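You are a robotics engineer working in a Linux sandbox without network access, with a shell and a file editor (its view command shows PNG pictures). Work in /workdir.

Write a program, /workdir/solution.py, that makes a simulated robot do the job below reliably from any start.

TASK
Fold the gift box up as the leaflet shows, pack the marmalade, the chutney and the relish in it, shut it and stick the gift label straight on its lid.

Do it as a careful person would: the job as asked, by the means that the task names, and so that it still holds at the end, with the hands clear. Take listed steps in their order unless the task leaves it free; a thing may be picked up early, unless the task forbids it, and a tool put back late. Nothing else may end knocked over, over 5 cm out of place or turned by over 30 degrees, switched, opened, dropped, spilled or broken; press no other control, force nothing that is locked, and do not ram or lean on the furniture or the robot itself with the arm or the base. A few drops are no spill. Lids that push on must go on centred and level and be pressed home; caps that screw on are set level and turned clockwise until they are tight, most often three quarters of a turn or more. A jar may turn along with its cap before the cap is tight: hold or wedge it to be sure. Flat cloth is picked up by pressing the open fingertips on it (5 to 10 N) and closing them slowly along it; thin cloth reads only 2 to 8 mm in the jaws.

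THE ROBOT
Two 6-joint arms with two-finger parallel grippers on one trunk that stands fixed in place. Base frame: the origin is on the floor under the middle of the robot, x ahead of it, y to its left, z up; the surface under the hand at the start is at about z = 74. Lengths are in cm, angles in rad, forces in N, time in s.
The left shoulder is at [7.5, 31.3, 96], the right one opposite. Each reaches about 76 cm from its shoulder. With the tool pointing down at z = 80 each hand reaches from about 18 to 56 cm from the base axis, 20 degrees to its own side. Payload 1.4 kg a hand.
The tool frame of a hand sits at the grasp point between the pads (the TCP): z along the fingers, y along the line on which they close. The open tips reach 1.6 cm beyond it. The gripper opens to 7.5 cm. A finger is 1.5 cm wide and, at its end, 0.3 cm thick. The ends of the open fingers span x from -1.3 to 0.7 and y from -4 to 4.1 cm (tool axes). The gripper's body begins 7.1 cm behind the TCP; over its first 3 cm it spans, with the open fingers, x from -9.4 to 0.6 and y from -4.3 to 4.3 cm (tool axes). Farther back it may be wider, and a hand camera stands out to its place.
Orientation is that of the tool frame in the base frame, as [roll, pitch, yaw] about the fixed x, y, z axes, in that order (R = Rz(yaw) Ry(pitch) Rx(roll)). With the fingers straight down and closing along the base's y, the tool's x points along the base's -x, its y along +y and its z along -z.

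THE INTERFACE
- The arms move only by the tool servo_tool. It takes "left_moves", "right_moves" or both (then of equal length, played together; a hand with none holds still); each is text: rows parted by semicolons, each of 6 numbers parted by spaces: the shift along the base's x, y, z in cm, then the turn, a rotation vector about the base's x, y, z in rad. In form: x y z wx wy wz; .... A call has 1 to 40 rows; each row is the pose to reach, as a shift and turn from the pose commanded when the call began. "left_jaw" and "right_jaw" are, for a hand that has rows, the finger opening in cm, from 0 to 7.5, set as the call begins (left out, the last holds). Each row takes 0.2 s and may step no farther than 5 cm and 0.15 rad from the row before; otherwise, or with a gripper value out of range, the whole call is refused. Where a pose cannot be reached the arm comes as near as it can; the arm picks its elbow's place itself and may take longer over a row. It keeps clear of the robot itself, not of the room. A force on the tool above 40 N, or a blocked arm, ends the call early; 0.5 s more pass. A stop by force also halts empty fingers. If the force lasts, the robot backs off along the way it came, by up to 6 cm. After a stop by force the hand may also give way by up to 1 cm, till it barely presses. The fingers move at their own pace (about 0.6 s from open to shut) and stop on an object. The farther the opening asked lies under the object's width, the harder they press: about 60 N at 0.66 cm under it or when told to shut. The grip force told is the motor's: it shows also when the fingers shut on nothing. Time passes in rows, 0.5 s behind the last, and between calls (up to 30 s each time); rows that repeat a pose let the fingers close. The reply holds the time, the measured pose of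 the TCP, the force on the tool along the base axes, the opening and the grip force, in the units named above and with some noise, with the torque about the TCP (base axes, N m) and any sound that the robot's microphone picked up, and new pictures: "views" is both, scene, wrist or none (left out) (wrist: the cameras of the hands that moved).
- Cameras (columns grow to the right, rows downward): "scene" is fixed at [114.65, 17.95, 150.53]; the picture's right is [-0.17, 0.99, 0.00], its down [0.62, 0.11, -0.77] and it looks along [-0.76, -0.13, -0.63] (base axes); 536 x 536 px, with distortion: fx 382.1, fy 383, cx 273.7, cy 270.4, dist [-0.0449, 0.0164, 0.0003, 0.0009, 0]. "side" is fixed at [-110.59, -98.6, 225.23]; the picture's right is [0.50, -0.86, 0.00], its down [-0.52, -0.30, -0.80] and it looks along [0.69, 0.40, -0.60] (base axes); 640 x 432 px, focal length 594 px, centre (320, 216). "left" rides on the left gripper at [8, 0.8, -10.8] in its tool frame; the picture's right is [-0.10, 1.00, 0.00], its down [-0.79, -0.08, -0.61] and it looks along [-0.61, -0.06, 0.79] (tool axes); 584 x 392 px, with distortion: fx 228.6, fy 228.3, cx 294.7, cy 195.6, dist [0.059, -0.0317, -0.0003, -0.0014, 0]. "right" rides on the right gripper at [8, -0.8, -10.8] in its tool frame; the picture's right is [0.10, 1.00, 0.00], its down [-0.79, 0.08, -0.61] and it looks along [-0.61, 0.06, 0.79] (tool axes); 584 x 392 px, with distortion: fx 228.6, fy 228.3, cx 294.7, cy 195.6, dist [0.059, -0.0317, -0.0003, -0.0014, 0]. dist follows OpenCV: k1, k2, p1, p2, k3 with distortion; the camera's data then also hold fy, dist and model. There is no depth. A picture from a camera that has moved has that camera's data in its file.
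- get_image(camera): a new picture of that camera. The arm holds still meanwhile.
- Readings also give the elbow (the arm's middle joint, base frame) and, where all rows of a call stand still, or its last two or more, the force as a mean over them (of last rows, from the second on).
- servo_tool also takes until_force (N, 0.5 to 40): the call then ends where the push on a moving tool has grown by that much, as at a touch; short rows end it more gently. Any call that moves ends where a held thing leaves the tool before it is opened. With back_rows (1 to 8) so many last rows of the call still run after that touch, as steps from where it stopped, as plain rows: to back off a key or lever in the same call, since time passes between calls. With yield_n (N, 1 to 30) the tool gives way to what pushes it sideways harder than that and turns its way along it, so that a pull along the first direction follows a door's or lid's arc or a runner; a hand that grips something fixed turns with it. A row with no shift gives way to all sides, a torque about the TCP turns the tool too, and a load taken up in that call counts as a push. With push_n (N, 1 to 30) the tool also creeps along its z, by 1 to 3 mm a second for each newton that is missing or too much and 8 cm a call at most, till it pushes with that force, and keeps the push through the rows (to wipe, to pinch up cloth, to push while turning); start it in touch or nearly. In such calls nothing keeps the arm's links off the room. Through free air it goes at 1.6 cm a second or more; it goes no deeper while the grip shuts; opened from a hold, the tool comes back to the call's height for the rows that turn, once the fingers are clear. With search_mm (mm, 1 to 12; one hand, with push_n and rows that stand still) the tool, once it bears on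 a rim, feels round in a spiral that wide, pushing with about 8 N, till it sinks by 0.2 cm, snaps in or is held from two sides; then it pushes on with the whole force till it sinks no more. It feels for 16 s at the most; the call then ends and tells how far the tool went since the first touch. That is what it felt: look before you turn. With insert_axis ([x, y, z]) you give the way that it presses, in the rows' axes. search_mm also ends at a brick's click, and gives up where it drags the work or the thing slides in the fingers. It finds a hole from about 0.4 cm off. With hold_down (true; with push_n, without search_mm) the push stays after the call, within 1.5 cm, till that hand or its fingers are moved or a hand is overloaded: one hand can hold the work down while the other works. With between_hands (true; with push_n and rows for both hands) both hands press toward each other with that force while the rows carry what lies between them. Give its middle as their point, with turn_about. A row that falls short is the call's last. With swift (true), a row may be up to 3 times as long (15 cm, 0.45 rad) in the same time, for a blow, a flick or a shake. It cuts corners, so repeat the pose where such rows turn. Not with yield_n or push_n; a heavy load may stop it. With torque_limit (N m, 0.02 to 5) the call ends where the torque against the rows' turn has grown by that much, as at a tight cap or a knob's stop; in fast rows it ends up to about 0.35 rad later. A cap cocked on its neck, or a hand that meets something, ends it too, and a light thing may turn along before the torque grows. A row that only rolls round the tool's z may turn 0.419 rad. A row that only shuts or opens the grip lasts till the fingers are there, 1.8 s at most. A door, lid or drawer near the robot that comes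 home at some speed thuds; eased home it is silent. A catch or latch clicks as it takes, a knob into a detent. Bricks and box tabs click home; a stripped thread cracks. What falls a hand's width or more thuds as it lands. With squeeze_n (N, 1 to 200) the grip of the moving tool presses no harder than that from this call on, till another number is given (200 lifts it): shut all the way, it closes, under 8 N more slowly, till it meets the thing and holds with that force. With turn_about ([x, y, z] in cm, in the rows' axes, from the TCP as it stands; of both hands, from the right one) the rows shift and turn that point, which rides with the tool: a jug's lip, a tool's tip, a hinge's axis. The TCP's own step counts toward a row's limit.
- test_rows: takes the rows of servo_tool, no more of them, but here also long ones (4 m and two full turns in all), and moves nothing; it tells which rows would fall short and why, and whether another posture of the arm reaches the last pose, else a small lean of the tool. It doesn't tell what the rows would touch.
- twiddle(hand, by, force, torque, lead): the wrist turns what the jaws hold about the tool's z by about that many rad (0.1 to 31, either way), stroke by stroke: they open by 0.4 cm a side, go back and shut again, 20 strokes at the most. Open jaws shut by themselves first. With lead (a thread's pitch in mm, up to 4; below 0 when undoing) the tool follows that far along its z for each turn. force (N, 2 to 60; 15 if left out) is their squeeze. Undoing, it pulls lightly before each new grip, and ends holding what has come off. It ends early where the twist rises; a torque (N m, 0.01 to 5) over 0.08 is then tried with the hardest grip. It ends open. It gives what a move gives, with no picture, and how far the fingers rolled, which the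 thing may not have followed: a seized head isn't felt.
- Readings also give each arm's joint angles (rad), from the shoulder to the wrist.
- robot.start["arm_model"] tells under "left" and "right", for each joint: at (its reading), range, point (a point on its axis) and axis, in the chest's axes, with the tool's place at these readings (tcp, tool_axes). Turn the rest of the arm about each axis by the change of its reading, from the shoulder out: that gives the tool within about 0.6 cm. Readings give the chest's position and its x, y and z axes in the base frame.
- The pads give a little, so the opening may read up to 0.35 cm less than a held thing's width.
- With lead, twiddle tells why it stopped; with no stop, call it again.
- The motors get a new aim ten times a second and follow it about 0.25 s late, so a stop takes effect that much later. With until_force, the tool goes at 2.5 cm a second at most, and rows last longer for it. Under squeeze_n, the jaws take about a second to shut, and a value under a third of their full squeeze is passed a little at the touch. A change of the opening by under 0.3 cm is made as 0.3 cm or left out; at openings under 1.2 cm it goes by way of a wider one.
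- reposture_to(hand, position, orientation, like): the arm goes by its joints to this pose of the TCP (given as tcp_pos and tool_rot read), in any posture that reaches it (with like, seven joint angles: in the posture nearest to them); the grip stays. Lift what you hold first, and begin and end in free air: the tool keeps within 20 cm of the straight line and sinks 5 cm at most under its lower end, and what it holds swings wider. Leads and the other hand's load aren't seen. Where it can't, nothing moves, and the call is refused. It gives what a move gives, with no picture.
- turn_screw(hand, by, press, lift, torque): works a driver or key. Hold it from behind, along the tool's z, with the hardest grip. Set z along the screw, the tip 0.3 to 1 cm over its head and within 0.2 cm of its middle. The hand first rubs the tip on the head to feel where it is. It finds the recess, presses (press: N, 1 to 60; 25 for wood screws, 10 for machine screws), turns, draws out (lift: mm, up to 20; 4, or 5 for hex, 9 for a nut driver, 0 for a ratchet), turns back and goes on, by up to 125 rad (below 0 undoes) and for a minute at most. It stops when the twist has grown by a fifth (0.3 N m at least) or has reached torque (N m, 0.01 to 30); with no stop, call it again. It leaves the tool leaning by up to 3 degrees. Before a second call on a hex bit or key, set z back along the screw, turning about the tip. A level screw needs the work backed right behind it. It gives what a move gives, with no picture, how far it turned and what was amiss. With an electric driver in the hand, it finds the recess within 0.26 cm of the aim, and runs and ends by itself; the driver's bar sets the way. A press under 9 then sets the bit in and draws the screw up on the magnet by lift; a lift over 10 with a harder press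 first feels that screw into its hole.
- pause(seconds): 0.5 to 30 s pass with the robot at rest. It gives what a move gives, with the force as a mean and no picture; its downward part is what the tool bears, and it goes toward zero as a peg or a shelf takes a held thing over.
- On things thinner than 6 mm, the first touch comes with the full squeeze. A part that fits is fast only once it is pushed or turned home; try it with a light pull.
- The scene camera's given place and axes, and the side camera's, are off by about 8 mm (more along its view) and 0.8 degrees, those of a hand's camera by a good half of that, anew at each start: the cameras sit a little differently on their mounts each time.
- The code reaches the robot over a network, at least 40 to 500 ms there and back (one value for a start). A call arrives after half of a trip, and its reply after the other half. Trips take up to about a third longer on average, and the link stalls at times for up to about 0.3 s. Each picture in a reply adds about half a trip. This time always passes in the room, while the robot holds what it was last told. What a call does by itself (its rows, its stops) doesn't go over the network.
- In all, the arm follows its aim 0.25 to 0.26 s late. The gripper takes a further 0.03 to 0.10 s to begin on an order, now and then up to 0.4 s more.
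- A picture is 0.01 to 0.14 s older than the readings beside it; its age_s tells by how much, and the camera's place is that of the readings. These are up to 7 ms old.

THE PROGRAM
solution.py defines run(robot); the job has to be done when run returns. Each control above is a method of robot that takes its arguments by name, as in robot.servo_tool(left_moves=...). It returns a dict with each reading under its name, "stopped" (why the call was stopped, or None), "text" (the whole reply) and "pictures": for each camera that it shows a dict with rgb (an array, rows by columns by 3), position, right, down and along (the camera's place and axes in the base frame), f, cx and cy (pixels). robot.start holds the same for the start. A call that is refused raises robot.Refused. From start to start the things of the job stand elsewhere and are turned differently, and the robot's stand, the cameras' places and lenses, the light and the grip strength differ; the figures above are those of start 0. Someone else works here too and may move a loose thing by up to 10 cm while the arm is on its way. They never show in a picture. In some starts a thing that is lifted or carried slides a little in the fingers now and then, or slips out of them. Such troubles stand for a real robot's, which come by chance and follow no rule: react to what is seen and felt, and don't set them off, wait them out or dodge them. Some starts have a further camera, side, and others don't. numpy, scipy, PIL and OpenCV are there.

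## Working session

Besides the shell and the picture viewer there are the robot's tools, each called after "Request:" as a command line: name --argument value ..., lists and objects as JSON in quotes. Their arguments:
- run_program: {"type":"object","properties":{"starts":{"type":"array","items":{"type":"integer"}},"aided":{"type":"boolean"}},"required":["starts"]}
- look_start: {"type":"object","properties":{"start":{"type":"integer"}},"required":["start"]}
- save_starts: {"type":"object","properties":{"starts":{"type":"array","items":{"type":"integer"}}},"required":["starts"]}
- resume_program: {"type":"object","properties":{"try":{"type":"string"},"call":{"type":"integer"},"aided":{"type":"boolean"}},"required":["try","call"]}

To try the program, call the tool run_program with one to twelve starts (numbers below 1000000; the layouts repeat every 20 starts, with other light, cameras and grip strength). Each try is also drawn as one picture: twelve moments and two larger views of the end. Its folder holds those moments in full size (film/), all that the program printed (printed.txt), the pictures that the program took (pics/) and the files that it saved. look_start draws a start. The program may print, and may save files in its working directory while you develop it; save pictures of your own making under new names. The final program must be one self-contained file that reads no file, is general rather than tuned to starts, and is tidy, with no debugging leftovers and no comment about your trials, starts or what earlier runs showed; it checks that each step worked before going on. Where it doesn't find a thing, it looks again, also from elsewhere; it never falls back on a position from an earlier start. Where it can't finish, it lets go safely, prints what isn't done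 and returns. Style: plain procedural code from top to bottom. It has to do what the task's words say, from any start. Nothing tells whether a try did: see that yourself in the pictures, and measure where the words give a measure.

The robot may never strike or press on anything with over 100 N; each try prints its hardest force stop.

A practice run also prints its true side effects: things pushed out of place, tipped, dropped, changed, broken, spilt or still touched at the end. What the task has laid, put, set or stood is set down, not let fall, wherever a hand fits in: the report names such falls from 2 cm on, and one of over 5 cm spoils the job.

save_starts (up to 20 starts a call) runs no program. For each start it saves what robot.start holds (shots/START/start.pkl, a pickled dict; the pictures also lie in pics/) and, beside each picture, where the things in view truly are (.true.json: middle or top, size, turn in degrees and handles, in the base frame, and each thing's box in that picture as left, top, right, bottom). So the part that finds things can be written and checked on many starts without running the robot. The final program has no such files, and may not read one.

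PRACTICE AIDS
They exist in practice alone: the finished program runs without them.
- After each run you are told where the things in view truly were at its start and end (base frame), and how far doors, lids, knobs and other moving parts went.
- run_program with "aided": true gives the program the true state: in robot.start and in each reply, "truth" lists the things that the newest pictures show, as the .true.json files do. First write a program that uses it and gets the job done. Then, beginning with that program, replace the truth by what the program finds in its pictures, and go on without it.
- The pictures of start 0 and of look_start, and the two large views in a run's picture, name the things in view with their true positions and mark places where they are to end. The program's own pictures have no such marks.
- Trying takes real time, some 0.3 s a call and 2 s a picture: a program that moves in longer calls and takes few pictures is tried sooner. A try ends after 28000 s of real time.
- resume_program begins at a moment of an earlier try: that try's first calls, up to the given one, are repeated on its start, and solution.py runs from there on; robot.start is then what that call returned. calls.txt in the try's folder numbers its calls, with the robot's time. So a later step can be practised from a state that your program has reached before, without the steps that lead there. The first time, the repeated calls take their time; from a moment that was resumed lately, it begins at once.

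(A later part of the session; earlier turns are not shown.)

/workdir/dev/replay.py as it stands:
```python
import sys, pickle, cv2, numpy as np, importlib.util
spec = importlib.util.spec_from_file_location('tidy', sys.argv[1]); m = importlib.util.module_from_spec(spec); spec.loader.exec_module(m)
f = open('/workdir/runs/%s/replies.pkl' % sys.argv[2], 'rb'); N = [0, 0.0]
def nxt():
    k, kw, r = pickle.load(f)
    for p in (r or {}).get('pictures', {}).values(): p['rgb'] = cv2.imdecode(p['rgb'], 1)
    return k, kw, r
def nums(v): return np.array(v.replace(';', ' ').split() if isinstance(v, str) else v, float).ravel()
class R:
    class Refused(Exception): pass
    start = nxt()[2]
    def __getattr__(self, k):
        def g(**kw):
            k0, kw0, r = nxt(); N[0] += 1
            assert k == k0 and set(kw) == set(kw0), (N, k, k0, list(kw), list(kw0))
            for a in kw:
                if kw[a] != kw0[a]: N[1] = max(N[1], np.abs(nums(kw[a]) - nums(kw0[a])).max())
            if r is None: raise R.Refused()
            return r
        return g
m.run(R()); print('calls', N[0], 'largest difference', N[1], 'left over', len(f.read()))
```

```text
truly, at the start (base frame, cm): gift box middle [31.7, -2.9, 74.1], turned -44.0 degrees; marmalade middle [25.0, 40.2, 76.7], turned -125.0 degrees; gift box inside top [32.0, -2.6, 74.3], turned -44.0 degrees; chutney middle [32.3, 36.6, 76.7], turned -116.0 degrees; relish middle [39.7, 32.9, 76.7], turned -107.0 degrees; gift label middle [45.3, -39.9, 81.5], turned -55.0 degrees; gift box front wall middle [25.6, -9.2, 74.1], turned to 0.0 degrees (shut 90.0, open 0.0); gift box left front ear middle [17.0, -0.8, 74.1], turned to -0.0 degrees (shut 90.0, open 0.0); gift box left outer wall middle [22.3, 6.3, 74.1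], turned to -0.0 degrees (shut 90.0, open 0.0); gift box left lid wing middle [36.1, 17.6, 74.1], turned to 0.0 degrees (shut 90.0, open 0.0); gift box back wall middle [37.9, 3.6, 74.1], turned to -0.0 degrees (shut 90.0, open 0.0); gift box right front ear middle [34.2, -17.5, 74.1], turned to -0.0 degrees (shut 90.0, open 0.0); gift box left wall top middle [19.8, 8.8, 74.1], turned to 0.0 degrees (shut 90.0, open 0.0); gift box right outer wall middle [41.1, -12.0, 74.1], turned to -0.0 degrees (shut 90.0, open 0.0); gift box left back ear middle [29.2, 11.8, 74.1], turned to 0.0 degrees (shut 90.0, open 0.0); gift box left inner wall middle [17.2, 11.2, 74.1], turned to 0.0 degrees (shut 90.0, open 0.0)
truly, at the end (base frame, cm): gift label middle [44.0, -1.9, 80.6], turned -72.0 degrees; jar tray middle [32.3, 36.6, 74.6], turned -116.0 degrees; label feeder middle [48.7, -37.6, 77.7], turned -55.0 degrees; gift box left wall top middle [40.2, 9.2, 80.6], turned to 91.3 degrees (shut 90.0, open 0.0); gift box left outer wall middle [40.1, 9.5, 77.4], turned to 89.6 degrees (shut 90.0, open 0.0); gift box right wall top middle [46.0, -8.9, 80.7], turned to 89.7 degrees (shut 90.0, open 0.0); gift box left inner wall middle [40.3, 8.8, 77.4], turned to 88.0 degrees (shut 90.0, open 0.0); gift box left lid wing middle [40.7, 7.9, 78.1], turned to 101.9 degrees (shut 90.0, open 0.0); gift box right outer wall middle [46.2, -9.3, 77.4], turned to 89.6 degrees (shut 90.0, open 0.0); gift box right inner wall middle [45.9, -8.6, 77.5], turned to 89.7 degrees (shut 90.0, open 0.0); gift box right lid wing middle [45.7, -7.6, 78.1], turned to 103.2 degrees (shut 90.0, open 0.0); gift box front wall middle [37.7, -1.7, 77.4], turned to 89.3 degrees (shut 90.0, open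 0.0); gift box tuck flap middle [38.0, -1.6, 77.3], turned to 88.3 degrees (shut 90.0, open 0.0); gift box lid middle [43.1, 0.1, 80.4], turned to 91.3 degrees (shut 90.0, open 0.0)
truly, parts that move: gift box front wall turns from 90 (shut) to 0 (open) degrees: 0 at the start, 0 to 135.8 on the way, 89.3 at the end; gift box left front ear turns from 90 (shut) to 0 (open) degrees: -0 at the start, -2.4 to 158.6 on the way, 89.5 at the end; gift box left outer wall turns from 90 (shut) to 0 (open) degrees: -0 at the start, -0.1 to 90.4 on the way, 89.6 at the end; gift box left lid wing turns from 90 (shut) to 0 (open) degrees: 0 at the start, 0 to 172 on the way, 101.9 at the end; gift box back wall turns from 90 (shut) to 0 (open) degrees: -0 at the start, -0 to 113.6 on the way, 91.1 at the end; gift box right front ear turns from 90 (shut) to 0 (open) degrees: -0 at the start, -3 to 172 on the way, 89.5 at the end; gift box left wall top turns from 90 (shut) to 0 (open) degrees: 0 at the start, -1.7 to 96.9 on the way, 91.3 at the end; gift box right outer wall turns from 90 (shut) to 0 (open) degrees: -0 at the start, -1.9 to 90.4 on the way, 89.6 at the end
real 3587 cpu 167 jobs 35

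start 140: the program ran to its end; ended at 1306 s after 716 calls; force stops 0; side effects: none; picture: runs/123_start140/film.png
truly, at the start (base frame, cm): gift box middle [30.9, -8.1, 74.1], turned -78.0 degrees; marmalade middle [43.5, 37.0, 76.7], turned -167.0 degrees; gift box inside top [31.3, -8.0, 74.3], turned -78.0 degrees; chutney middle [46.7, 29.4, 76.7], turned -158.0 degrees; relish middle [49.8, 21.9, 76.7], turned -149.0 degrees; gift label middle [39.3, -45.5, 81.5], turned -129.0 degrees; gift box right outer wall middle [33.8, -20.9, 74.1], turned to -0.0 degrees (shut 90.0, open 0.0); gift box front wall middle [22.3, -10.0, 74.1], turned to 0.0 degrees (shut 90.0, open 0.0); gift box right front ear middle [25.0, -21.7, 74.1], turned to -0.0 degrees (shut 90.0, open 0.0); gift box right wall top middle [34.5, -24.4, 74.1], turned to 0.0 degrees (shut 90.0, open 0.0); gift box back wall middle [39.7, -6.1, 74.1], turned to -0.0 degrees (shut 90.0, open 0.0); gift box right back ear middle [42.1, -17.9, 74.1], turned to 0.0 degrees (shut 90.0, open 0.0); gift box right inner wall middle [35.3, -27.8, 74.1], turned to 0.0 degrees (shut 90.0, open 0.0); gift box left outer wall middle [28.1, 4.7, 74.1], turned to -0.0 degrees (shut 90.0, open 0.0); gift box left front ear middle [19.8, 1.8, 74.1], turned to -0.0 degrees (shut 90.0, open 0.0); gift box left back ear middle [36.9, 5.5, 74.1], turned to 0.0 degrees (shut 90.0, open 0.0)
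truly, at the end (base frame, cm): gift box middle [40.5, -5.7, 74.1], turned -84.0 degrees; gift label middle [40.7, -9.2, 80.6], turned -88.0 degrees; label feeder middle [42.4, -48.1, 77.7], turned -129.0 degrees; jar tray middle [46.7, 29.5, 74.6], turned -158.0 degrees; gift box right wall top middle [41.5, -15.2, 80.7], turned to 90.2 degrees (shut 90.0, open 0.0); gift box right outer wall middle [41.6, -15.5, 77.4], turned to 89.6 degrees (shut 90.0, open 0.0); gift box right inner wall middle [41.5, -14.8, 77.5], turned to 89.2 degrees (shut 90.0, open 0.0); gift box right lid wing middle [41.5, -13.8, 78.1], turned to 103.2 degrees (shut 90.0, open 0.0); gift box front wall middle [34.8, -6.3, 77.4], turned to 89.3 degrees (shut 90.0, open 0.0); gift box tuck flap middle [35.1, -6.3, 77.3], turned to 88.3 degrees (shut 90.0, open 0.0); gift box lid middle [40.5, -5.7, 80.4], turned to 91.3 degrees (shut 90.0, open 0.0); gift box left wall top middle [39.4, 3.7, 80.6], turned to 91.8 degrees (shut 90.0, open 0.0); gift box left outer wall middle [39.4, 4.1, 77.4], turned to 89.6 degrees (shut 90.0, open 0.0); gift box left inner wall middle [39.5, 3.4, 77.4], turned to 87.6 degrees (shut 90.0, open 0.0); gift box back wall middle [46.0, -5.1, 77.4], turned to 91.1 degrees (shut 90.0, open 0.0); gift box left lid wing middle [39.7, 2.4, 78.1], turned to 103.2 degrees (shut 90.0, open 0.0)
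truly, parts that move: gift box right outer wall turns from 90 (shut) to 0 (open) degrees: -0 at the start, -0.1 to 90.5 on the way, 89.6 at the end; gift box front wall turns from 90 (shut) to 0 (open) degrees: 0 at the start, 0 to 136 on the way, 89.3 at the end; gift box right front ear turns from 90 (shut) to 0 (open) degrees: -0 at the start, -2.8 to 161.9 on the way, 89.5 at the end; gift box right wall top turns from 90 (shut) to 0 (open) degrees: 0 at the start, 0 to 98.9 on the way, 90.2 at the end; gift box back wall turns from 90 (shut) to 0 (open) degrees: -0 at the start, -0.1 to 91.2 on the way, 91.1 at the end; gift box right back ear turns from 90 (shut) to 0 (open) degrees: 0 at the start, -1.3 to 160.2 on the way, 89.5 at the end; gift box right inner wall turns from 90 (shut) to 0 (open) degrees: 0 at the start, 0 to 102.9 on the way, 89.2 at the end; gift box left outer wall turns from 90 (shut) to 0 (open) degrees: -0 at the start, -0.5 to 90.4 on the way, 89.6 at the end
real 3124 cpu 128 jobs 31

start 144: the program ran to its end; ended at 1488 s after 693 calls; force stops 0; side effects: none; picture: runs/123_start144/film.png
truly, at the start (base frame, cm): gift box middle [25.8, -15.2, 74.1], turned -122.0 degrees; marmalade middle [36.7, 34.5, 76.7], turned 163.0 degrees; gift box inside top [26.1, -15.4, 74.3], turned -122.0 degrees; chutney middle [35.5, 26.3, 76.7], turned 172.0 degrees; relish middle [34.3, 18.2, 76.7], turned -179.0 degrees; gift label middle [27.1, -49.3, 81.5], turned -91.0 degrees; gift box back wall middle [33.3, -20.0, 74.1], turned to -0.0 degrees (shut 90.0, open 0.0); gift box left outer wall middle [32.7, -4.1, 74.1], turned to -0.0 degrees (shut 90.0, open 0.0); gift box left back ear middle [39.6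, -9.7, 74.1], turned to 0.0 degrees (shut 90.0, open 0.0); gift box left wall top middle [34.6, -1.1, 74.1], turned to 0.0 degrees (shut 90.0, open 0.0); gift box front wall middle [18.3, -10.5, 74.1], turned to 0.0 degrees (shut 90.0, open 0.0); gift box left front ear middle [24.7, -0.4, 74.1], turned to -0.0 degrees (shut 90.0, open 0.0); gift box left inner wall middle [36.5, 1.9, 74.1], turned to 0.0 degrees (shut 90.0, open 0.0); gift box lid middle [40.7, -24.6, 74.1], turned to -0.0 degrees (shut 90.0, open 0.0); gift box left lid wing middle [46.6, -15.2, 74.1], turned to 0.0 degrees (shut 90.0, open 0.0); gift box right back ear middle [26.8, -30.0, 74.1], turned to 0.0 degrees (shut 90.0, open 0.0)
truly, at the end (base frame, cm): gift box middle [40.9, -1.5, 74.1], turned -90.0 degrees; gift label middle [41.2, -3.8, 80.6], turned -90.0 degrees; label feeder middle [31.2, -49.4, 77.7], turned -91.0 degrees; jar tray middle [35.5, 26.4, 74.6], turned 172.0 degrees; gift box right wall top middle [40.9, -11.1, 80.7], turned to 90.3 degrees (shut 90.0, open 0.0); gift box right outer wall middle [40.9, -11.4, 77.4], turned to 89.6 degrees (shut 90.0, open 0.0); gift box right inner wall middle [40.9, -10.7, 77.5], turned to 89.1 degrees (shut 90.0, open 0.0); gift box left wall top middle [40.8, 8.0, 80.7], turned to 88.4 degrees (shut 90.0, open 0.0); gift box right lid wing middle [41.0, -9.7, 78.1], turned to 103.2 degrees (shut 90.0, open 0.0); gift box left outer wall middle [40.8, 8.3, 77.4], turned to 89.6 degrees (shut 90.0, open 0.0); gift box left inner wall middle [40.8, 7.6, 77.5], turned to 90.9 degrees (shut 90.0, open 0.0); gift box left lid wing middle [40.9, 6.6, 78.1], turned to 103.2 degrees (shut 90.0, open 0.0); gift box lid middle [40.9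, -1.5, 80.4], turned to 91.3 degrees (shut 90.0, open 0.0); gift box front wall middle [35.2, -1.6, 77.4], turned to 89.3 degrees (shut 90.0, open 0.0); gift box tuck flap middle [35.5, -1.6, 77.3], turned to 88.3 degrees (shut 90.0, open 0.0); gift box back wall middle [46.4, -1.5, 77.4], turned to 91.1 degrees (shut 90.0, open 0.0)
truly, parts that move: gift box back wall turns from 90 (shut) to 0 (open) degrees: -0 at the start, -0 to 110.1 on the way, 91.1 at the end; gift box left outer wall turns from 90 (shut) to 0 (open) degrees: -0 at the start, -0 to 90.4 on the way, 89.6 at the end; gift box left back ear turns from 90 (shut) to 0 (open) degrees: 0 at the start, -4.5 to 158.7 on the way, 89.5 at the end; gift box left wall top turns from 90 (shut) to 0 (open) degrees: 0 at the start, -0.2 to 94.3 on the way, 88.4 at the end; gift box front wall turns from 90 (shut) to 0 (open) degrees: 0 at the start, 0 to 135.6 on the way, 89.3 at the end; gift box left front ear turns from 90 (shut) to 0 (open) degrees: -0 at the start, -1.7 to 161.9 on the way, 89.5 at the end; gift box left inner wall turns from 90 (shut) to 0 (open) degrees: 0 at the start, 0 to 106.7 on the way, 90.9 at the end; gift box lid turns from 90 (shut) to 0 (open) degrees: -0 at the start, -38.8 to 91.3 on the way, 91.3 at the end
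real 3385 cpu 152 jobs 29

start 147: the program ran to its end; ended at 1524 s after 789 calls; force stops 2, the hardest at 40 N; side effects: none; picture: runs/123_start147/film.png
truly, at the start (base frame, cm): gift box middle [32.6, -5.0, 74.1], turned -103.0 degrees; marmalade middle [63.6, 24.0, 76.7], turned 83.0 degrees; gift box inside top [32.9, -5.1, 74.3], turned -103.0 degrees; chutney middle [55.4, 23.7, 76.7], turned 92.0 degrees; relish middle [47.2, 23.4, 76.7], turned 101.0 degrees; gift label middle [34.1, -43.8, 81.5], turned -104.0 degrees; gift box left inner wall middle [37.2, 14.6, 74.1], turned to 0.0 degrees (shut 90.0, open 0.0); gift box right outer wall middle [29.6, -17.8, 74.1], turned to -0.0 degrees (shut 90.0, open 0.0); gift box left wall top middle [36.4, 11.2, 74.1], turned to 0.0 degrees (shut 90.0, open 0.0); gift box right wall top middle [28.7, -21.3, 74.1], turned to 0.0 degrees (shut 90.0, open 0.0); gift box right front ear middle [21.3, -14.7, 74.1], turned to -0.0 degrees (shut 90.0, open 0.0); gift box right back ear middle [38.3, -18.7, 74.1], turned to 0.0 degrees (shut 90.0, open 0.0); gift box left outer wall middle [35.6, 7.7, 74.1], turned to -0.0 degrees (shut 90.0, open 0.0); gift box front wall middle [23.9, -3.0, 74.1], turned to 0.0 degrees (shut 90.0, open 0.0); gift box right inner wall middle [27.9, -24.7, 74.1], turned to 0.0 degrees (shut 90.0, open 0.0); gift box back wall middle [41.2, -7.1, 74.1], turned to -0.0 degrees (shut 90.0, open 0.0)
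truly, at the end (base frame, cm): gift box middle [40.6, 5.3, 74.1], turned -82.0 degrees; gift label middle [28.6, -38.2, 93.0], turned 128.0 degrees; label feeder middle [37.9, -44.7, 77.7], turned -104.0 degrees; gift box left wall top middle [39.3, 14.8, 80.7], turned to 88.6 degrees (shut 90.0, open 0.0); gift box left outer wall middle [39.2, 15.1, 77.4], turned to 89.6 degrees (shut 90.0, open 0.0); gift box left inner wall middle [39.3, 14.4, 77.5], turned to 90.8 degrees (shut 90.0, open 0.0); gift box left lid wing middle [39.6, 13.4, 78.1], turned to 103.2 degrees (shut 90.0, open 0.0); jar tray middle [55.4, 23.8, 74.6], turned 92.0 degrees; gift box lid middle [40.6, 5.3, 80.4], turned to 91.2 degrees (shut 90.0, open 0.0); gift box front wall middle [35.0, 4.5, 77.4], turned to 89.2 degrees (shut 90.0, open 0.0); gift box tuck flap middle [35.3, 4.6, 77.3], turned to 88.4 degrees (shut 90.0, open 0.0); gift box right wall top middle [41.9, -4.1, 80.6], turned to 91.9 degrees (shut 90.0, open 0.0); gift box right outer wall middle [42.0, -4.4, 77.4], turned to 89.6 degrees (shut 90.0, open 0.0); gift box back wall middle [46.1, 6.1, 77.4], turned to 91.2 degrees (shut 90.0, open 0.0); gift box right inner wall middle [41.9, -3.7, 77.4], turned to 87.5 degrees (shut 90.0, open 0.0); gift box right lid wing middle [41.8, -2.7, 78.1], turned to 103.2 degrees (shut 90.0, open 0.0)
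truly, parts that move: gift box left inner wall turns from 90 (shut) to 0 (open) degrees: 0 at the start, 0 to 117.5 on the way, 90.8 at the end; gift box right outer wall turns from 90 (shut) to 0 (open) degrees: -0 at the start, -0 to 90.4 on the way, 89.6 at the end; gift box left wall top turns from 90 (shut) to 0 (open) degrees: 0 at the start, -1.8 to 94.1 on the way, 88.6 at the end; gift box right wall top turns from 90 (shut) to 0 (open) degrees: 0 at the start, -0.7 to 96.9 on the way, 91.9 at the end; gift box right front ear turns from 90 (shut) to 0 (open) degrees: -0 at the start, -7.4 to 166.7 on the way, 89.5 at the end; gift box right back ear turns from 90 (shut) to 0 (open) degrees: 0 at the start, -1.2 to 154.3 on the way, 89.5 at the end; gift box left outer wall turns from 90 (shut) to 0 (open) degrees: -0 at the start, -2.5 to 90.4 on the way, 89.6 at the end; gift box front wall turns from 90 (shut) to 0 (open) degrees: 0 at the start, 0 to 138.6 on the way, 89.2 at the end
Not done: sticking the label on straight (there is no room on the table to go on).
real 3584 cpu 360 jobs 50

start 151: the program ran to its end; ended at 1558 s after 661 calls; force stops 0; side effects: none; picture: runs/123_start151/film.png
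truly, at the start (base frame, cm): gift box middle [37.4, -3.3, 74.1], turned -101.0 degrees; marmalade middle [34.5, 32.2, 76.7], turned -95.0 degrees; gift box inside top [37.8, -3.4, 74.3], turned -101.0 degrees; chutney middle [42.7, 32.8, 76.7], turned -86.0 degrees; relish middle [50.8, 33.3, 76.7], turned -77.0 degrees; gift label middle [40.7, -38.0, 81.5], turned -62.0 degrees; label feeder middle [44.3, -36.1, 77.7], turned -62.0 degrees; gift box right inner wall middle [33.4, -23.1, 74.1], turned to 0.0 degrees (shut 90.0, open 0.0); gift box right wall top middle [34.1, -19.6, 74.1], turned to 0.0 degrees (shut 90.0, open 0.0); gift box right outer wall middle [34.8, -16.1, 74.1], turned to -0.0 degrees (shut 90.0, open 0.0); jar tray middle [42.7, 32.8, 74.6], turned -86.0 degrees; gift box right front ear middle [26.5, -13.3, 74.1], turned to -0.0 degrees (shut 90.0, open 0.0); gift box right back ear middle [43.6, -16.8, 74.1], turned to 0.0 degrees (shut 90.0, open 0.0); gift box right lid wing middle [52.5, -17.7, 74.1], turned to 0.0 degrees (shut 90.0, open 0.0)
truly, at the end (base frame, cm): gift box middle [43.2, -0.6, 74.1], turned -71.0 degrees; gift label middle [44.2, -2.7, 80.6], turned -72.0 degrees; label feeder middle [44.3, -36.1, 77.7], turned -62.0 degrees; jar tray middle [42.7, 32.8, 74.6], turned -86.0 degrees; gift box left wall top middle [40.1, 8.4, 80.7], turned to 90.0 degrees (shut 90.0, open 0.0); gift box right wall top middle [46.3, -9.6, 80.6], turned to 92.0 degrees (shut 90.0, open 0.0); gift box left outer wall middle [40.0, 8.8, 77.4], turned to 89.6 degrees (shut 90.0, open 0.0); gift box left inner wall middle [40.2, 8.1, 77.5], turned to 89.3 degrees (shut 90.0, open 0.0); gift box left lid wing middle [40.6, 7.2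, 78.1], turned to 103.2 degrees (shut 90.0, open 0.0); gift box right outer wall middle [46.4, -9.9, 77.4], turned to 89.6 degrees (shut 90.0, open 0.0); gift box right inner wall middle [46.1, -9.2, 77.4], turned to 87.4 degrees (shut 90.0, open 0.0); gift box right lid wing middle [45.9, -8.2, 78.1], turned to 103.2 degrees (shut 90.0, open 0.0); gift box front wall middle [37.8, -2.4, 77.4], turned to 89.2 degrees (shut 90.0, open 0.0); gift box tuck flap middle [38.1, -2.3, 77.3], turned to 88.3 degrees (shut 90.0, open 0.0); gift box lid middle [43.2, -0.6, 80.4], turned to 91.3 degrees (shut 90.0, open 0.0)
truly, parts that move: gift box right inner wall turns from 90 (shut) to 0 (open) degrees: 0 at the start, 0 to 101.5 on the way, 87.4 at the end; gift box right wall top turns from 90 (shut) to 0 (open) degrees: 0 at the start, -0.9 to 94.3 on the way, 92 at the end; gift box right outer wall turns from 90 (shut) to 0 (open) degrees: -0 at the start, -3.2 to 90.4 on the way, 89.6 at the end; gift box right front ear turns from 90 (shut) to 0 (open) degrees: -0 at the start, -3.7 to 159.7 on the way, 89.5 at the end; gift box right back ear turns from 90 (shut) to 0 (open) degrees: 0 at the start, -11.4 to 151.2 on the way, 89.5 at the end; gift box right lid wing turns from 90 (shut) to 0 (open) degrees: 0 at the start, -0.2 to 172 on the way, 103.2 at the end; gift box left inner wall turns from 90 (shut) to 0 (open) degrees: 0 at the start, -0.1 to 116 on the way, 89.3 at the end; gift box left wall top turns from 90 (shut) to 0 (open) degrees: 0 at the start, 0 to 94.2 on the way, 90 at the end
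real 3561 cpu 199 jobs 35

start 153: the program ran to its end; ended at 1317 s after 687 calls; force stops 0; side effects: none; picture: runs/123_start153/film.png
truly, at the start (base frame, cm): gift box middle [34.3, -11.3, 74.1], turned -110.0 degrees; marmalade middle [59.9, 27.4, 76.7], turned 163.0 degrees; gift box inside top [34.7, -11.4, 74.3], turned -110.0 degrees; chutney middle [58.7, 19.2, 76.7], turned 172.0 degrees; relish middle [57.6, 11.1, 76.7], turned -179.0 degrees; gift label middle [36.0, -45.7, 81.5], turned -113.0 degrees; gift box front wall middle [26.0, -8.2, 74.1], turned to 0.0 degrees (shut 90.0, open 0.0); gift box right outer wall middle [29.7, -23.5, 74.1], turned to -0.0 degrees (shut 90.0, open 0.0); gift box right front ear middle [21.9, -19.5, 74.1], turned to -0.0 degrees (shut 90.0, open 0.0); gift box back wall middle [42.7, -14.4, 74.1], turned to -0.0 degrees (shut 90.0, open 0.0); gift box right wall top middle [28.5, -26.9, 74.1], turned to 0.0 degrees (shut 90.0, open 0.0); gift box right back ear middle [38.3, -25.6, 74.1], turned to 0.0 degrees (shut 90.0, open 0.0); gift box right inner wall middle [27.3, -30.2, 74.1], turned to 0.0 degrees (shut 90.0, open 0.0); gift box left front ear middle [30.2, 3.0, 74.1], turned to -0.0 degrees (shut 90.0, open 0.0); gift box left outer wall middle [38.8, 1.0, 74.1], turned to -0.0 degrees (shut 90.0, open 0.0); gift box left back ear middle [46.7, -3.1, 74.1], turned to 0.0 degrees (shut 90.0, open 0.0)
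truly, at the end (base frame, cm): gift box middle [39.1, -0.8, 74.1], turned -86.0 degrees; gift label middle [39.3, -3.6, 80.6], turned -87.0 degrees; label feeder middle [39.7, -47.3, 77.7], turned -113.0 degrees; gift box right wall top middle [39.7, -10.3, 80.6], turned to 92.0 degrees (shut 90.0, open 0.0); gift box left wall top middle [38.4, 8.7, 80.7], turned to 88.6 degrees (shut 90.0, open 0.0); gift box right outer wall middle [39.8, -10.6, 77.4], turned to 89.6 degrees (shut 90.0, open 0.0); gift box right inner wall middle [39.7, -9.9, 77.4], turned to 87.3 degrees (shut 90.0, open 0.0); gift box right lid wing middle [39.8, -8.9, 78.1], turned to 103.2 degrees (shut 90.0, open 0.0); gift box left outer wall middle [38.4, 9.0, 77.4], turned to 89.6 degrees (shut 90.0, open 0.0); gift box left inner wall middle [38.4, 8.3, 77.5], turned to 90.8 degrees (shut 90.0, open 0.0); gift box left lid wing middle [38.6, 7.3, 78.1], turned to 103.2 degrees (shut 90.0, open 0.0); jar tray middle [58.7, 19.2, 74.6], turned 172.0 degrees; gift box lid middle [39.1, -0.8, 80.4], turned to 91.3 degrees (shut 90.0, open 0.0); gift box front wall middle [33.4, -1.2, 77.4], turned to 89.2 degrees (shut 90.0, open 0.0); gift box tuck flap middle [33.7, -1.2, 77.3], turned to 88.3 degrees (shut 90.0, open 0.0)
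truly, parts that move: gift box front wall turns from 90 (shut) to 0 (open) degrees: 0 at the start, 0 to 136.3 on the way, 89.2 at the end; gift box right outer wall turns from 90 (shut) to 0 (open) degrees: -0 at the start, -0 to 90.4 on the way, 89.6 at the end; gift box right front ear turns from 90 (shut) to 0 (open) degrees: -0 at the start, -3.1 to 159.7 on the way, 89.5 at the end; gift box back wall turns from 90 (shut) to 0 (open) degrees: -0 at the start, -0.1 to 91.3 on the way, 91.1 at the end; gift box right wall top turns from 90 (shut) to 0 (open) degrees: 0 at the start, -0.7 to 95.5 on the way, 92 at the end; gift box right back ear turns from 90 (shut) to 0 (open) degrees: 0 at the start, -1.3 to 164.5 on the way, 89.5 at the end; gift box right inner wall turns from 90 (shut) to 0 (open) degrees: 0 at the start, 0 to 109 on the way, 87.3 at the end; gift box left front ear turns from 90 (shut) to 0 (open) degrees: -0 at the start, -3.1 to 158.3 on the way, 89.5 at the end
real 3061 cpu 119 jobs 28

start 155: the program ran to its end; ended at 1513 s after 764 calls; force stops 0; side effects: none; picture: runs/123_start155/film.png
truly, at the start (base frame, cm): gift box middle [27.1, -14.3, 74.1], turned -84.0 degrees; marmalade middle [51.4, 4.2, 76.7], turned -50.0 degrees; gift box inside top [27.5, -14.3, 74.3], turned -84.0 degrees; chutney middle [56.8, 10.4, 76.7], turned -41.0 degrees; relish middle [62.2, 16.6, 76.7], turned -32.0 degrees; gift label middle [24.3, -63.2, 81.5], turned -93.0 degrees; gift box right outer wall middle [28.5, -27.3, 74.1], turned to -0.0 degrees (shut 90.0, open 0.0); gift box right back ear middle [37.1, -25.2, 74.1], turned to 0.0 degrees (shut 90.0, open 0.0); gift box right wall top middle [28.9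, -30.9, 74.1], turned to 0.0 degrees (shut 90.0, open 0.0); gift box right inner wall middle [29.3, -34.4, 74.1], turned to 0.0 degrees (shut 90.0, open 0.0); gift box right front ear middle [19.7, -27.2, 74.1], turned to -0.0 degrees (shut 90.0, open 0.0); gift box back wall middle [35.9, -13.3, 74.1], turned to -0.0 degrees (shut 90.0, open 0.0); gift box right lid wing middle [45.8, -23.4, 74.1], turned to 0.0 degrees (shut 90.0, open 0.0); gift box front wall middle [18.2, -15.3, 74.1], turned to 0.0 degrees (shut 90.0, open 0.0); gift box lid middle [44.6, -12.3, 74.1], turned to -0.0 degrees (shut 90.0, open 0.0); gift box left back ear middle [34.4, -1.4, 74.1], turned to 0.0 degrees (shut 90.0, open 0.0)
truly, at the end (base frame, cm): gift label middle [35.1, -8.1, 80.6], turned -81.0 degrees; gift box right wall top middle [36.6, -15.6, 80.6], turned to 91.8 degrees (shut 90.0, open 0.0); gift box right outer wall middle [36.7, -15.9, 77.4], turned to 89.6 degrees (shut 90.0, open 0.0); gift box right inner wall middle [36.5, -15.2, 77.4], turned to 87.5 degrees (shut 90.0, open 0.0); gift box right lid wing middle [36.5, -14.2, 78.1], turned to 103.2 degrees (shut 90.0, open 0.0); label feeder middle [28.4, -63.4, 77.7], turned -93.0 degrees; gift box lid middle [34.9, -6.2, 80.4], turned to 91.3 degrees (shut 90.0, open 0.0); gift box front wall middle [29.3, -7.2, 77.4], turned to 89.2 degrees (shut 90.0, open 0.0); gift box tuck flap middle [29.6, -7.2, 77.3], turned to 88.3 degrees (shut 90.0, open 0.0); gift box left wall top middle [33.1, 3.2, 80.7], turned to 83.2 degrees (shut 90.0, open 0.0); gift box back wall middle [40.4, -5.2, 77.4], turned to 91.1 degrees (shut 90.0, open 0.0); gift box left outer wall middle [33.1, 3.5, 77.4], turned to 89.6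 degrees (shut 90.0, open 0.0); gift box left inner wall middle [33.2, 2.8, 77.5], turned to 96.1 degrees (shut 90.0, open 0.0); gift box leaflet middle [68.4, -31.7, 87.3], turned -100.0 degrees; gift box left lid wing middle [33.5, 1.8, 78.1], turned to 103.2 degrees (shut 90.0, open 0.0)
truly, parts that move: gift box right outer wall turns from 90 (shut) to 0 (open) degrees: -0 at the start, -0.1 to 90.5 on the way, 89.6 at the end; gift box right back ear turns from 90 (shut) to 0 (open) degrees: 0 at the start, -7.3 to 165.5 on the way, 89.5 at the end; gift box right wall top turns from 90 (shut) to 0 (open) degrees: 0 at the start, -2.7 to 99.1 on the way, 91.8 at the end; gift box right inner wall turns from 90 (shut) to 0 (open) degrees: 0 at the start, 0 to 111.5 on the way, 87.5 at the end; gift box right front ear turns from 90 (shut) to 0 (open) degrees: -0 at the start, -3.1 to 166.8 on the way, 89.5 at the end; gift box back wall turns from 90 (shut) to 0 (open) degrees: -0 at the start, -0 to 91.6 on the way, 91.1 at the end; gift box right lid wing turns from 90 (shut) to 0 (open) degrees: 0 at the start, 0 to 172 on the way, 103.2 at the end; gift box front wall turns from 90 (shut) to 0 (open) degrees: 0 at the start, 0 to 136.2 on the way, 89.2 at the end
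real 3569 cpu 255 jobs 35

start 157: the program ran to its end; ended at 993 s after 455 calls; force stops 0; side effects: none; picture: runs/123_start157/film.png
truly, at the start (base frame, cm): gift box middle [42.2, -15.8, 74.1], turned -94.0 degrees; marmalade middle [56.8, 11.1, 76.7], turned 46.0 degrees; gift box inside top [42.6, -15.8, 74.3], turned -94.0 degrees; chutney middle [50.1, 15.8, 76.7], turned 55.0 degrees; relish middle [43.5, 20.6, 76.7], turned 64.0 degrees; gift label middle [40.4, -52.9, 81.5], turned -121.0 degrees; gift box right front ear middle [32.6, -27.1, 74.1], turned to -0.0 degrees (shut 90.0, open 0.0); gift box front wall middle [33.4, -15.1, 74.1], turned to 0.0 degrees (shut 90.0, open 0.0); gift box right outer wall middle [41.2, -28.9, 74.1], turned to -0.0 degrees (shut 90.0, open 0.0); gift box right wall top middle [40.9, -32.4, 74.1], turned to 0.0 degrees (shut 90.0, open 0.0); gift box right inner wall middle [40.7, -36.0, 74.1], turned to 0.0 degrees (shut 90.0, open 0.0); gift box right back ear middle [50.0, -28.4, 74.1], turned to 0.0 degrees (shut 90.0, open 0.0); gift box left front ear middle [34.4, -3.2, 74.1], turned to -0.0 degrees (shut 90.0, open 0.0); gift box back wall middle [51.1, -16.5, 74.1], turned to -0.0 degrees (shut 90.0, open 0.0); gift box left outer wall middle [43.2, -2.7, 74.1], turned to -0.0 degrees (shut 90.0, open 0.0); gift box left wall top middle [43.5, 0.8, 74.1], turned to 0.0 degrees (shut 90.0, open 0.0)
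truly, at the end (base frame, cm): gift box middle [34.8, -11.7, 74.1], turned -75.0 degrees; marmalade middle [56.8, 11.1, 76.7], turned 46.0 degrees; gift box inside top [35.2, -11.6, 74.3], turned -75.0 degrees; chutney middle [50.1, 15.8, 76.7], turned 55.0 degrees; relish middle [43.5, 20.6, 76.7], turned 64.0 degrees; gift label middle [40.4, -52.9, 81.5], turned -121.0 degrees; gift box right inner wall middle [39.2, -28.3, 80.1], turned to 18.5 degrees (shut 90.0, open 0.0); gift box right wall top middle [38.9, -27.2, 76.8], turned to 33.6 degrees (shut 90.0, open 0.0); gift box right lid wing middle [45.3, -20.4, 85.8], turned to 0.1 degrees (shut 90.0, open 0.0); gift box right front ear middle [34.3, -21.7, 77.2], turned to 87.5 degrees (shut 90.0, open 0.0); gift box right outer wall middle [38.1, -24.1, 75.3], turned to 20.9 degrees (shut 90.0, open 0.0); gift box right back ear middle [40.4, -20.0, 77.4], turned to 89.9 degrees (shut 90.0, open 0.0); label feeder middle [43.9, -55.0, 77.7], turned -121.0 degrees; gift box front wall middle [29.4, -13.1, 77.4], turned to 91.0 degrees (shut 90.0, open 0.0); gift box lid middle [42.5, -9.6, 85.8], turned to -19.1 degrees (shut 90.0, open 0.0); gift box tuck flap middle [45.5, -8.8, 93.5], turned to -2.7 degrees (shut 90.0, open 0.0)
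truly, parts that move: gift box right front ear turns from 90 (shut) to 0 (open) degrees: -0 at the start, -4.7 to 166.1 on the way, 87.5 at the end; gift box front wall turns from 90 (shut) to 0 (open) degrees: 0 at the start, 0 to 137.4 on the way, 91 at the end; gift box right outer wall turns from 90 (shut) to 0 (open) degrees: -0 at the start, -0.1 to 40.1 on the way, 20.9 at the end; gift box right wall top turns from 90 (shut) to 0 (open) degrees: 0 at the start, 0 to 62.5 on the way, 33.6 at the end; gift box right inner wall turns from 90 (shut) to 0 (open) degrees: 0 at the start, 0 to 37.3 on the way, 18.5 at the end; gift box right back ear turns from 90 (shut) to 0 (open) degrees: 0 at the start, -1.3 to 161.1 on the way, 89.9 at the end; gift box left front ear turns from 90 (shut) to 0 (open) degrees: -0 at the start, -4.7 to 169.2 on the way, 89.5 at the end; gift box back wall turns from 90 (shut) to 0 (open) degrees: -0 at the start, -0.1 to 87.7 on the way, 87.7 at the end
Not done: folding the box, packing the jars, shutting the box, sticking the label on straight (there is no room on the table to go on).
real 3870 cpu 1862 jobs 30

start 148: the program ran to its end; ended at 1355 s after 625 calls; force stops 0; side effects: none; picture: runs/123_start148/film.png
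truly, at the start (base frame, cm): gift box middle [41.0, -6.3, 74.1], turned -76.0 degrees; marmalade middle [48.7, 29.9, 76.7], turned -128.0 degrees; gift box inside top [41.3, -6.2, 74.3], turned -76.0 degrees; chutney middle [55.9, 26.0, 76.7], turned -119.0 degrees; relish middle [63.1, 22.1, 76.7], turned -110.0 degrees; gift label middle [54.8, -47.5, 81.5], turned -60.0 degrees; gift box front wall middle [32.4, -8.5, 74.1], turned to 0.0 degrees (shut 90.0, open 0.0); gift box right front ear middle [35.4, -20.1, 74.1], turned to -0.0 degrees (shut 90.0, open 0.0); gift box right outer wall middle [44.2, -19.0, 74.1], turned to -0.0 degrees (shut 90.0, open 0.0); gift box left front ear middle [29.5, 3.2, 74.1], turned to -0.0 degrees (shut 90.0, open 0.0); gift box right wall top middle [45.1, -22.5, 74.1], turned to 0.0 degrees (shut 90.0, open 0.0); gift box left outer wall middle [37.7, 6.4, 74.1], turned to -0.0 degrees (shut 90.0, open 0.0); gift box right inner wall middle [45.9, -25.9, 74.1], turned to 0.0 degrees (shut 90.0, open 0.0); gift box back wall middle [49.6, -4.1, 74.1], turned to -0.0 degrees (shut 90.0, open 0.0); gift box right back ear middle [52.4, -15.8, 74.1], turned to 0.0 degrees (shut 90.0, open 0.0); gift box left wall top middle [36.9, 9.8, 74.1], turned to 0.0 degrees (shut 90.0, open 0.0)
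truly, at the end (base frame, cm): gift label middle [37.6, -2.7, 80.6], turned -88.0 degrees; gift box right wall top middle [37.1, -10.0, 80.6], turned to 92.2 degrees (shut 90.0, open 0.0); gift box left wall top middle [36.4, 9.0, 80.7], turned to 88.8 degrees (shut 90.0, open 0.0); gift box right outer wall middle [37.1, -10.4, 77.4], turned to 89.6 degrees (shut 90.0, open 0.0); gift box right inner wall middle [37.1, -9.7, 77.4], turned to 87.2 degrees (shut 90.0, open 0.0); gift box left outer wall middle [36.4, 9.3, 77.4], turned to 89.6 degrees (shut 90.0, open 0.0); label feeder middle [58.3, -45.5, 77.7], turned -60.0 degrees; gift box right lid wing middle [37.2, -8.7, 78.1], turned to 103.2 degrees (shut 90.0, open 0.0); gift box left inner wall middle [36.4, 8.6, 77.5], turned to 90.6 degrees (shut 90.0, open 0.0); jar tray middle [55.9, 26.0, 74.6], turned -119.0 degrees; gift box left lid wing middle [36.6, 7.6, 78.1], turned to 103.1 degrees (shut 90.0, open 0.0); gift box lid middle [36.8, -0.5, 80.4], turned to 91.3 degrees (shut 90.0, open 0.0); gift box front wall middle [31.1, -0.7, 77.4], turned to 89.3 degrees (shut 90.0, open 0.0); gift box tuck flap middle [31.4, -0.7, 77.3], turned to 88.3 degrees (shut 90.0, open 0.0); gift box back wall middle [42.4, -0.3, 77.4], turned to 91.1 degrees (shut 90.0, open 0.0)
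truly, parts that move: gift box front wall turns from 90 (shut) to 0 (open) degrees: 0 at the start, 0 to 135.9 on the way, 89.3 at the end; gift box right front ear turns from 90 (shut) to 0 (open) degrees: -0 at the start, -2.1 to 168.6 on the way, 89.5 at the end; gift box right outer wall turns from 90 (shut) to 0 (open) degrees: -0 at the start, -0.1 to 90.5 on the way, 89.6 at the end; gift box left front ear turns from 90 (shut) to 0 (open) degrees: -0 at the start, -2.1 to 157.6 on the way, 89.5 at the end; gift box right wall top turns from 90 (shut) to 0 (open) degrees: 0 at the start, -0.8 to 98.9 on the way, 92.2 at the end; gift box left outer wall turns from 90 (shut) to 0 (open) degrees: -0 at the start, -0 to 90.6 on the way, 89.6 at the end; gift box right inner wall turns from 90 (shut) to 0 (open) degrees: 0 at the start, 0 to 106.6 on the way, 87.2 at the end; gift box back wall turns from 90 (shut) to 0 (open) degrees: -0 at the start, -0 to 91.2 on the way, 91.1 at the end
real 3067 cpu 126 jobs 25
```

```bash
cd /workdir; export OMP_NUM_THREADS=1; cp solution.py dev/log_123.py; cp dev/tidy_123.py solution.py; cat /tmp/replay.txt | tail -3; (nohup python3 dev/replay.py dev/tidy_123.py 123_start153 > /tmp/replay2.txt 2>&1 &); awk '/shut_lid/{f=1} f' runs/123_start147/log.txt | tail -n +9 | cut -c1-220 | head -50; echo ------; grep -n "##\|no room" runs/123_start157/log.txt | tail -42 | cut -c1-200; cat src/j_label.py
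```

```text
calls 583 largest difference 0.0 left over 0
722      at [-2.75  2.21 12.04] lag [-0.03 -0.21  0.26] rot [-1.  0. -0.] F [-8.  3.  3.] gap 4.51 1.3
722      at [ 6.37 -2.11  3.79] lag [0.33 0.29 0.63] rot [ 0. -1.  0.] F [7. 0. 2.] gap 0.0 38.8
723      at [-4.34  2.17  7.51] lag [-0.68 -0.17 -0.9 ] rot [ 0.  2. -1.] F [-0. -0.  4.] gap 4.56 3.6
724      at [-4.46  2.16  6.9 ] lag [-0.55 -0.16 -0.29] rot [-0.  2. -0.] F [-4.  1.  8.] gap 4.54 2.4
726      at [-1.52  2.43  6.07] lag [ 0.57 -0.43  0.57] rot [-1. -1. -0.] F [1. 1. 8.] gap 7.18 0.7
735 ##   > q0.55 41 5 7 (-0.8 0.0 0) rw=76(102)
735 labelled -0.07862513 [-1.62 -0.26  6.62] 4.5
735 ## 1394s move_label r 
737 label 0.7558699  
737 nip (0, -1)
737   take the label r 2.35 (-14.6 -47.0 8.1 z+5-2-7 x-3-8+0) (-14.4 -47.1 11.4 z+5-2-7 x-3-8+0) (-14.6 -47.0 8.1 z+5-2-7 x-3-8+0)
737   lay the label r 0.69 (-1.0 -2.2 10.8 z+7-0-6 x-0-9+0) (-2.2 -2.2 7.3 z+7-0-6 x-0-9+0) (-2.2 -2.2 7.3 z+7-0-6 x-0-9+0)
739     at at [-14.88 -46.96   8.04] lag [ 0.27 -0.06  0.01] rot [-0.  0.  0.] F [-2.  1.  2.] gap 6.02 0.0
740 !! stopped in row 1 (right hand): the force on the tool passed its limit at 40 [-0.38 -0.21  0.    2.89 -0.24  1.48 -1.71]
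742 ## 1414s TROUBLE a move ended early: stopped in row 1 (right hand): the force on the tool passed its limit at 40 N (the readings are from after the stop); the commanded pose is now the measured one
751 ##   > q0.55 41 5 7 (0.0 -0.0 0) tuck=86(90)
751 labelled 0.15565598 [-0.85 -1.77  6.62] -9.749999999999998
751 ## 1425s move_label r 
753 label 0.05238139  
755 label -0.011147067  
757 label 0.08431697  
759 label 0.043437287  
759 ## 1439s TROUBLE the label is not to be found
766 ##   > q0.53 41 5 7 (-0.0 -0.0 -0) tuck=86(90)
766 labelled 0.12742169 [-0.93 -1.56  6.62] -18.000000000000004
766 no room: the right hand has no room to take the label
766 no room: the left hand has no room to take the label
773 ##   > q0.51 41 5 7 (-0.0 0.0 0) tuck=86(90)
773 labelled 0.13597223 [-1.44 -4.01  6.62] -18.0
773 no room: the right hand has no room to take the label
773 no room: the left hand has no room to take the label
780 ##   > q0.51 41 5 7 (0.0 0.0 0) tuck=86(90)
780 labelled 0.15289219 [-1.34 -3.98  6.62] -17.999999999999996
780 no room: the right hand has no room to take the label
780 no room: the left hand has no room to take the label
787 ##   > q0.55 41 5 7 (0.0 -0.0 0) tuck=86(90)
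787 labelled 0.0246759 [-0.09 -0.15  6.62] -9.000000000000002
787 no room: the right hand has no room to take the label
787 no room: the left hand has no room to take the label
789 {'reposture_to': (98, 118), 'servo_tool': (395, 2759), 'left': (80, 82), 'right': (75, 70), 'scene': (78, 88), 'side': (63, 53)}
------
55:197 ##   > q0.65 34 -12 -22 (0.0 0.0 0) tuck=-0(-16)
56:197 ## 367s fold_ear l lfe
61:214 ##   > q0.65 34 -12 -22 (0.1 0.2 0) front=61(73) lfe=92(83)
62:214 ## 407s fold_ear l lbe
67:232 ##   > q0.64 34 -12 -22 (0.1 0.1 0) back=52(69)
68:232 ## 448s fold_ear r rbe
73:249 ##   > q0.66 34 -12 -22 (0.0 -0.1 0) 
74:249 no room: the right hand has no room to fold the right front ear
75:249 ## 484s move [ 38. -12.   0.] c0.8 n0
79:263 ##   > q0.67 38 -12 -0 (-0.0 -0.1 -0) 
80:263 ## 507s fold_ear r rfe
85:281 ##   > q0.68 38 -12 -0 (0.1 -0.1 0) rfe=89(83)
86:281 ## 545s raise_side l 
91:303 ##   > q0.61 38 -12 -0 (-0.0 -0.0 -0) li=21(11)
92:303 ## 591s close_side l 
101:329 ##   > q0.66 38 -12 -0 (0.0 -0.2 0) back=85(90) rbe=97(90) rfe=81(90)
120:362 ##   > q0.68 35 -12 13 (-3.2 0.8 13) rbe=80(97) rfe=91(81)
121:362 ## 718s raise_side r 
126:384 ##   > q0.60 35 -12 14 (0.0 -0.1 0) rbe=71(80) ri=36(13) ro=6(37)
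127:384 ## 765s fold_ear r rbe
133:410 ##   > q0.66 35 -11 14 (0.0 0.1 1) rbe=92(83)
134:410 ## 809s raise_side r 
139:432 ##   > q0.61 35 -12 14 (-0.0 -0.1 -0) ri=44(34) ro=23(37) rt=7(0)
140:432 no room: the hands have no room side by side
141:432 no room: the hands have no room side by side
142:432 no room: the hands have no room side by side
143:432 no room: the hands have no room side by side
144:439 ##   > q0.61 35 -12 14 (0.0 -0.0 -0) ri=37(44) rt=14(7)
145:439 no room: the right hand has no room to raise the right inner
146:439 no room: the right hand has no room to raise the right inner
147:439 no room: the right hand has no room to raise the right inner
148:439 no room: the right hand has no room to raise the right inner
149:446 ##   > q0.60 35 -12 14 (-0.0 -0.0 -0) ri=31(37) rt=21(14)
150:446 no room: the right hand has no room to raise the right inner
151:446 no room: the right hand has no room to raise the right inner
152:446 no room: the right hand has no room to raise the right inner
153:446 no room: the right hand has no room to raise the right inner
154:453 ##   > q0.61 35 -12 14 (0.0 0.0 -0) 
155:453 no room: the right hand has no room to raise the right inner
156:453 no room: the right hand has no room to raise the right inner
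157:453 no room: the right hand has no room to raise the right inner
158:453 no room: the right hand has no room to raise the right inner
# ---------------------------------------------------------------- the label

LABEL_SEAT = np.array([0.15, -2.2, 6.62])
PEEL_EDGE = pose(turn(EZ, np.pi), [-1.5, 0, 0])
NO_SLIP = np.eye(4)
NIPS = [(lean, flip) for lean in range(-40, 41, 10) for flip in (1, -1)]  # how the fingers may lie on the label


def label_grip(label, stance, jaw, out=0, up=0, back=0):
    """The step in which the fingers reach over the near end of a label."""
    tilt, lean, flip = stance
    frame = label @ PEEL_EDGE
    tip = apply(frame, [out, 0, up] + (1.1 + back) * folded(tilt) @ EZ)
    return Step(placed(across(frame, tilt, lean, flip), tip, pad_end(lean, flip, 0)), jaw, touch=ON_LID)


def seek_label(hand):
    for away in ([-2, 0, 18], [-4, 0, 32], [-2, 0, 18], [2, 0, 20]):
        label = S['blocks']['feeder'].pose
        views = [look_at(hand, label[:3, 3], away)]
        label, fit = find_label(views, label); log('label', fit, label[:3, 3] - TRUTH['gift label']['centre'] if TRUTH else '', (heading(label) / DEG - TRUTH['gift label']['yaw'] + 90) % 360 - 180 if TRUTH else '')
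        if fit > 0.5:
            return note_label(label)
        label, fit = find_feeder(views)
        if fit > 0.5:
            note_label(label)
    raise Trouble('the label is not to be found')


def taking_plan(hand, nip):
    """Steps that grip the label's free end and peel it off the feeder, and their cost."""
    def plan(tilt):
        grip, jaw = partial(label_grip, S['blocks']['feeder'].pose, (tilt, *nip)), 1.7 + 5.5 * np.cos(tilt * DEG)
        return [grip(jaw, back=4), grip(jaw, back=np.interp(tilt, [-60, -38], [0, -0.4])), grip(0, -0.5, 3), grip(0, -1.5, 8)]
    tilts = np.array([-38, -45, -53, -60, -68])
    return best_plans(hand, [plan(tilt) for tilt in tilts], 0.0008 * (tilts + 75) ** 2 + 0.012 * abs(nip[0]), 'take the label')[0]


def laying_plan(hand, nip, slip=NO_SLIP):
    """Steps that set the label's far end on the lid, lay it down and let go of it, and their cost."""
    def plan(tilt):
        grip, slopes = partial(label_grip, S['box'] @ shift(LABEL_SEAT) @ inv(slip), (tilt, *nip)), np.array([1, 1, 0.5, 0]) * (90 + tilt) * DEG
        return [grip(0, 5.75 * (np.cos(a) - 1), 5.75 * np.sin(a) + up) for a, up in zip(slopes, (3.5, 0, 0, 0))] + [grip(1, up=0.3), grip(1, up=0.3, out=4)]
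    tilts = range(-73, -37, 7)
    return best_plans(hand, [plan(tilt) for tilt in tilts], [0.01 * tilt for tilt in tilts], 'lay the label')[0]


def label_slip(hand, nip):
    """How the label has slid in the fingers, if the other hand's camera plainly shows that it has."""
    meant, helper = where(hand) @ inv(label_grip(np.eye(4), (-90, *nip), 0).pose), other(hand)
    view = look_at(helper, meant[:3, 3], S['box'][:3, :3] @ [4, 2 * SIDE[helper], 20])
    off, fit = find_label([view._replace(pose=inv(meant) @ view.pose)], np.eye(4)); log('hover', off[:2, 3], heading(off) / DEG, fit, apply(inv(meant), TRUTH['gift label']['centre']) if TRUTH else '')
    return off if fit > 0.5 and (abs(heading(off)) > 6 * DEG or abs(off[1, 3]) > 1.4) else NO_SLIP


def press_label(hand, steps):
    """The other hand presses the label on while this one lets go of it, and then all over."""
    helper = other(hand)
    holds, spare = presses(helper, LABEL_SEAT[:2] + [[0.8, 0], [2.2, 1.2 * SIDE[helper]]], [], 8, LABEL_SEAT[2])
    room = np.min([arms_slack(bodies(helper, holds), bodies(hand, step)) for step in steps], 0)
    astray = np.linalg.norm(apply(holds.pose, NAIL) - apply(S['box'], LABEL_SEAT), axis=1)
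    best = np.argmin(tightness(spare) + 3 * tightness(room / 3) + 0.7 * holds.pose[:, 2, 2] + 0.3 * astray)
    T = holds.pose[best]; say('press', helper, min(spare[best], room[best]), Step(T))
    if room[best] < (-1.3 if S['robot'] else -0.5):
        raise Trouble('the hands have no room side by side')
    travel({helper: [Step(shift(2 * EZ) @ T)]})
    move({helper: [Step(T), Step(T, force=holds.force)]}, pace=0.5); probe(helper, 'press')
    S[hand]['laden'] = False
    move({hand: steps}, pace=0.4); label_now('free')
    park(hand)
    dabs = [Step(T), Step(shift(1.8 * EZ) @ T)]
    for x, y in [(2.8, -1.7), (2.8, 1.7), (0, 1.7), (0, -1.7), (-2.8, -1.7), (-2.8, 1.7)]:
        at = placed(T[:3, :3], apply(S['box'], LABEL_SEAT + [x, y, 0.3]), NAIL)
        dabs += [Step(shift(1.8 * EZ) @ at), Step(at)] + [Step(at, force=holds.force)] * 2 + [Step(at), Step(shift(1.8 * EZ) @ at)]
    move({helper: dabs}); label_now('done')


def take_label(hand, steps):
    """Jaws that shut on more than the label have the feeder's edge too, and grip again farther out."""
    travel({hand: steps})
    for out in (0, 0.6, 1.1):
        move({hand: [steps[1]._replace(pose=shift(-out * S['blocks']['feeder'].pose[:3, 0]) @ steps[1].pose)]}, pace=0.6); probe(hand, 'at')
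        set_jaw(hand, 0, 1, squeeze_n=20); probe(hand, 'soft')
        if opening(hand) < 0.13:
            break
        set_jaw(hand, steps[1].jaw, 1)
    check(opening(hand) < 0.13, "the fingers catch the feeder's edge")
    set_jaw(hand, 0, 1, squeeze_n=200); probe(hand, 'shut')
    gap, S[hand]['laden'] = opening(hand), True
    move({hand: steps[2:]}, pace=0.5); probe(hand, 'peeled')
    check(gap + opening(hand) > 0.015 and np.linalg.norm(lag(hand)) < 3, 'the label has not come off the feeder')


def move_label(hand):
    if S['robot']:
        seek_label(hand)
    OFF.append(1)  # dbg
    nip = cheapest(NIPS, partial(taking_plan, hand), partial(laying_plan, hand))
    OFF.pop(); log('nip', nip)  # dbg
    take, lay = taking_plan(hand, nip)[0], laying_plan(hand, nip)[0]
    take_label(hand, take)
    carry(hand, lay[:1], 6 * EZ); label_now('above')
    slip = label_slip(hand, nip) if S['robot'] else NO_SLIP
    if slip is not NO_SLIP or not box_unmoved(SIDE):
        survey([other(hand)])
        lay = laying_plan(hand, nip, slip)[0]
        carry(hand, lay[:1], 6 * EZ)
    move({hand: lay[:4]}, pace=0.4); probe(hand, 'laid'); label_now('laid')
    press_label(hand, lay[4:])


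def label_on_lid():
    """The label's pose against its place on the lid, if the last survey shows it there."""
    seat = S['box'] @ shift(LABEL_SEAT)
    label, fit = find_label([view for view in S['views'] if view.name in SIDE], seat); log('labelled', fit, inbox(label[:3, 3]), heading(inv(S['box']) @ label) / DEG)
    return inv(seat) @ label if fit > 0.3 else None
```

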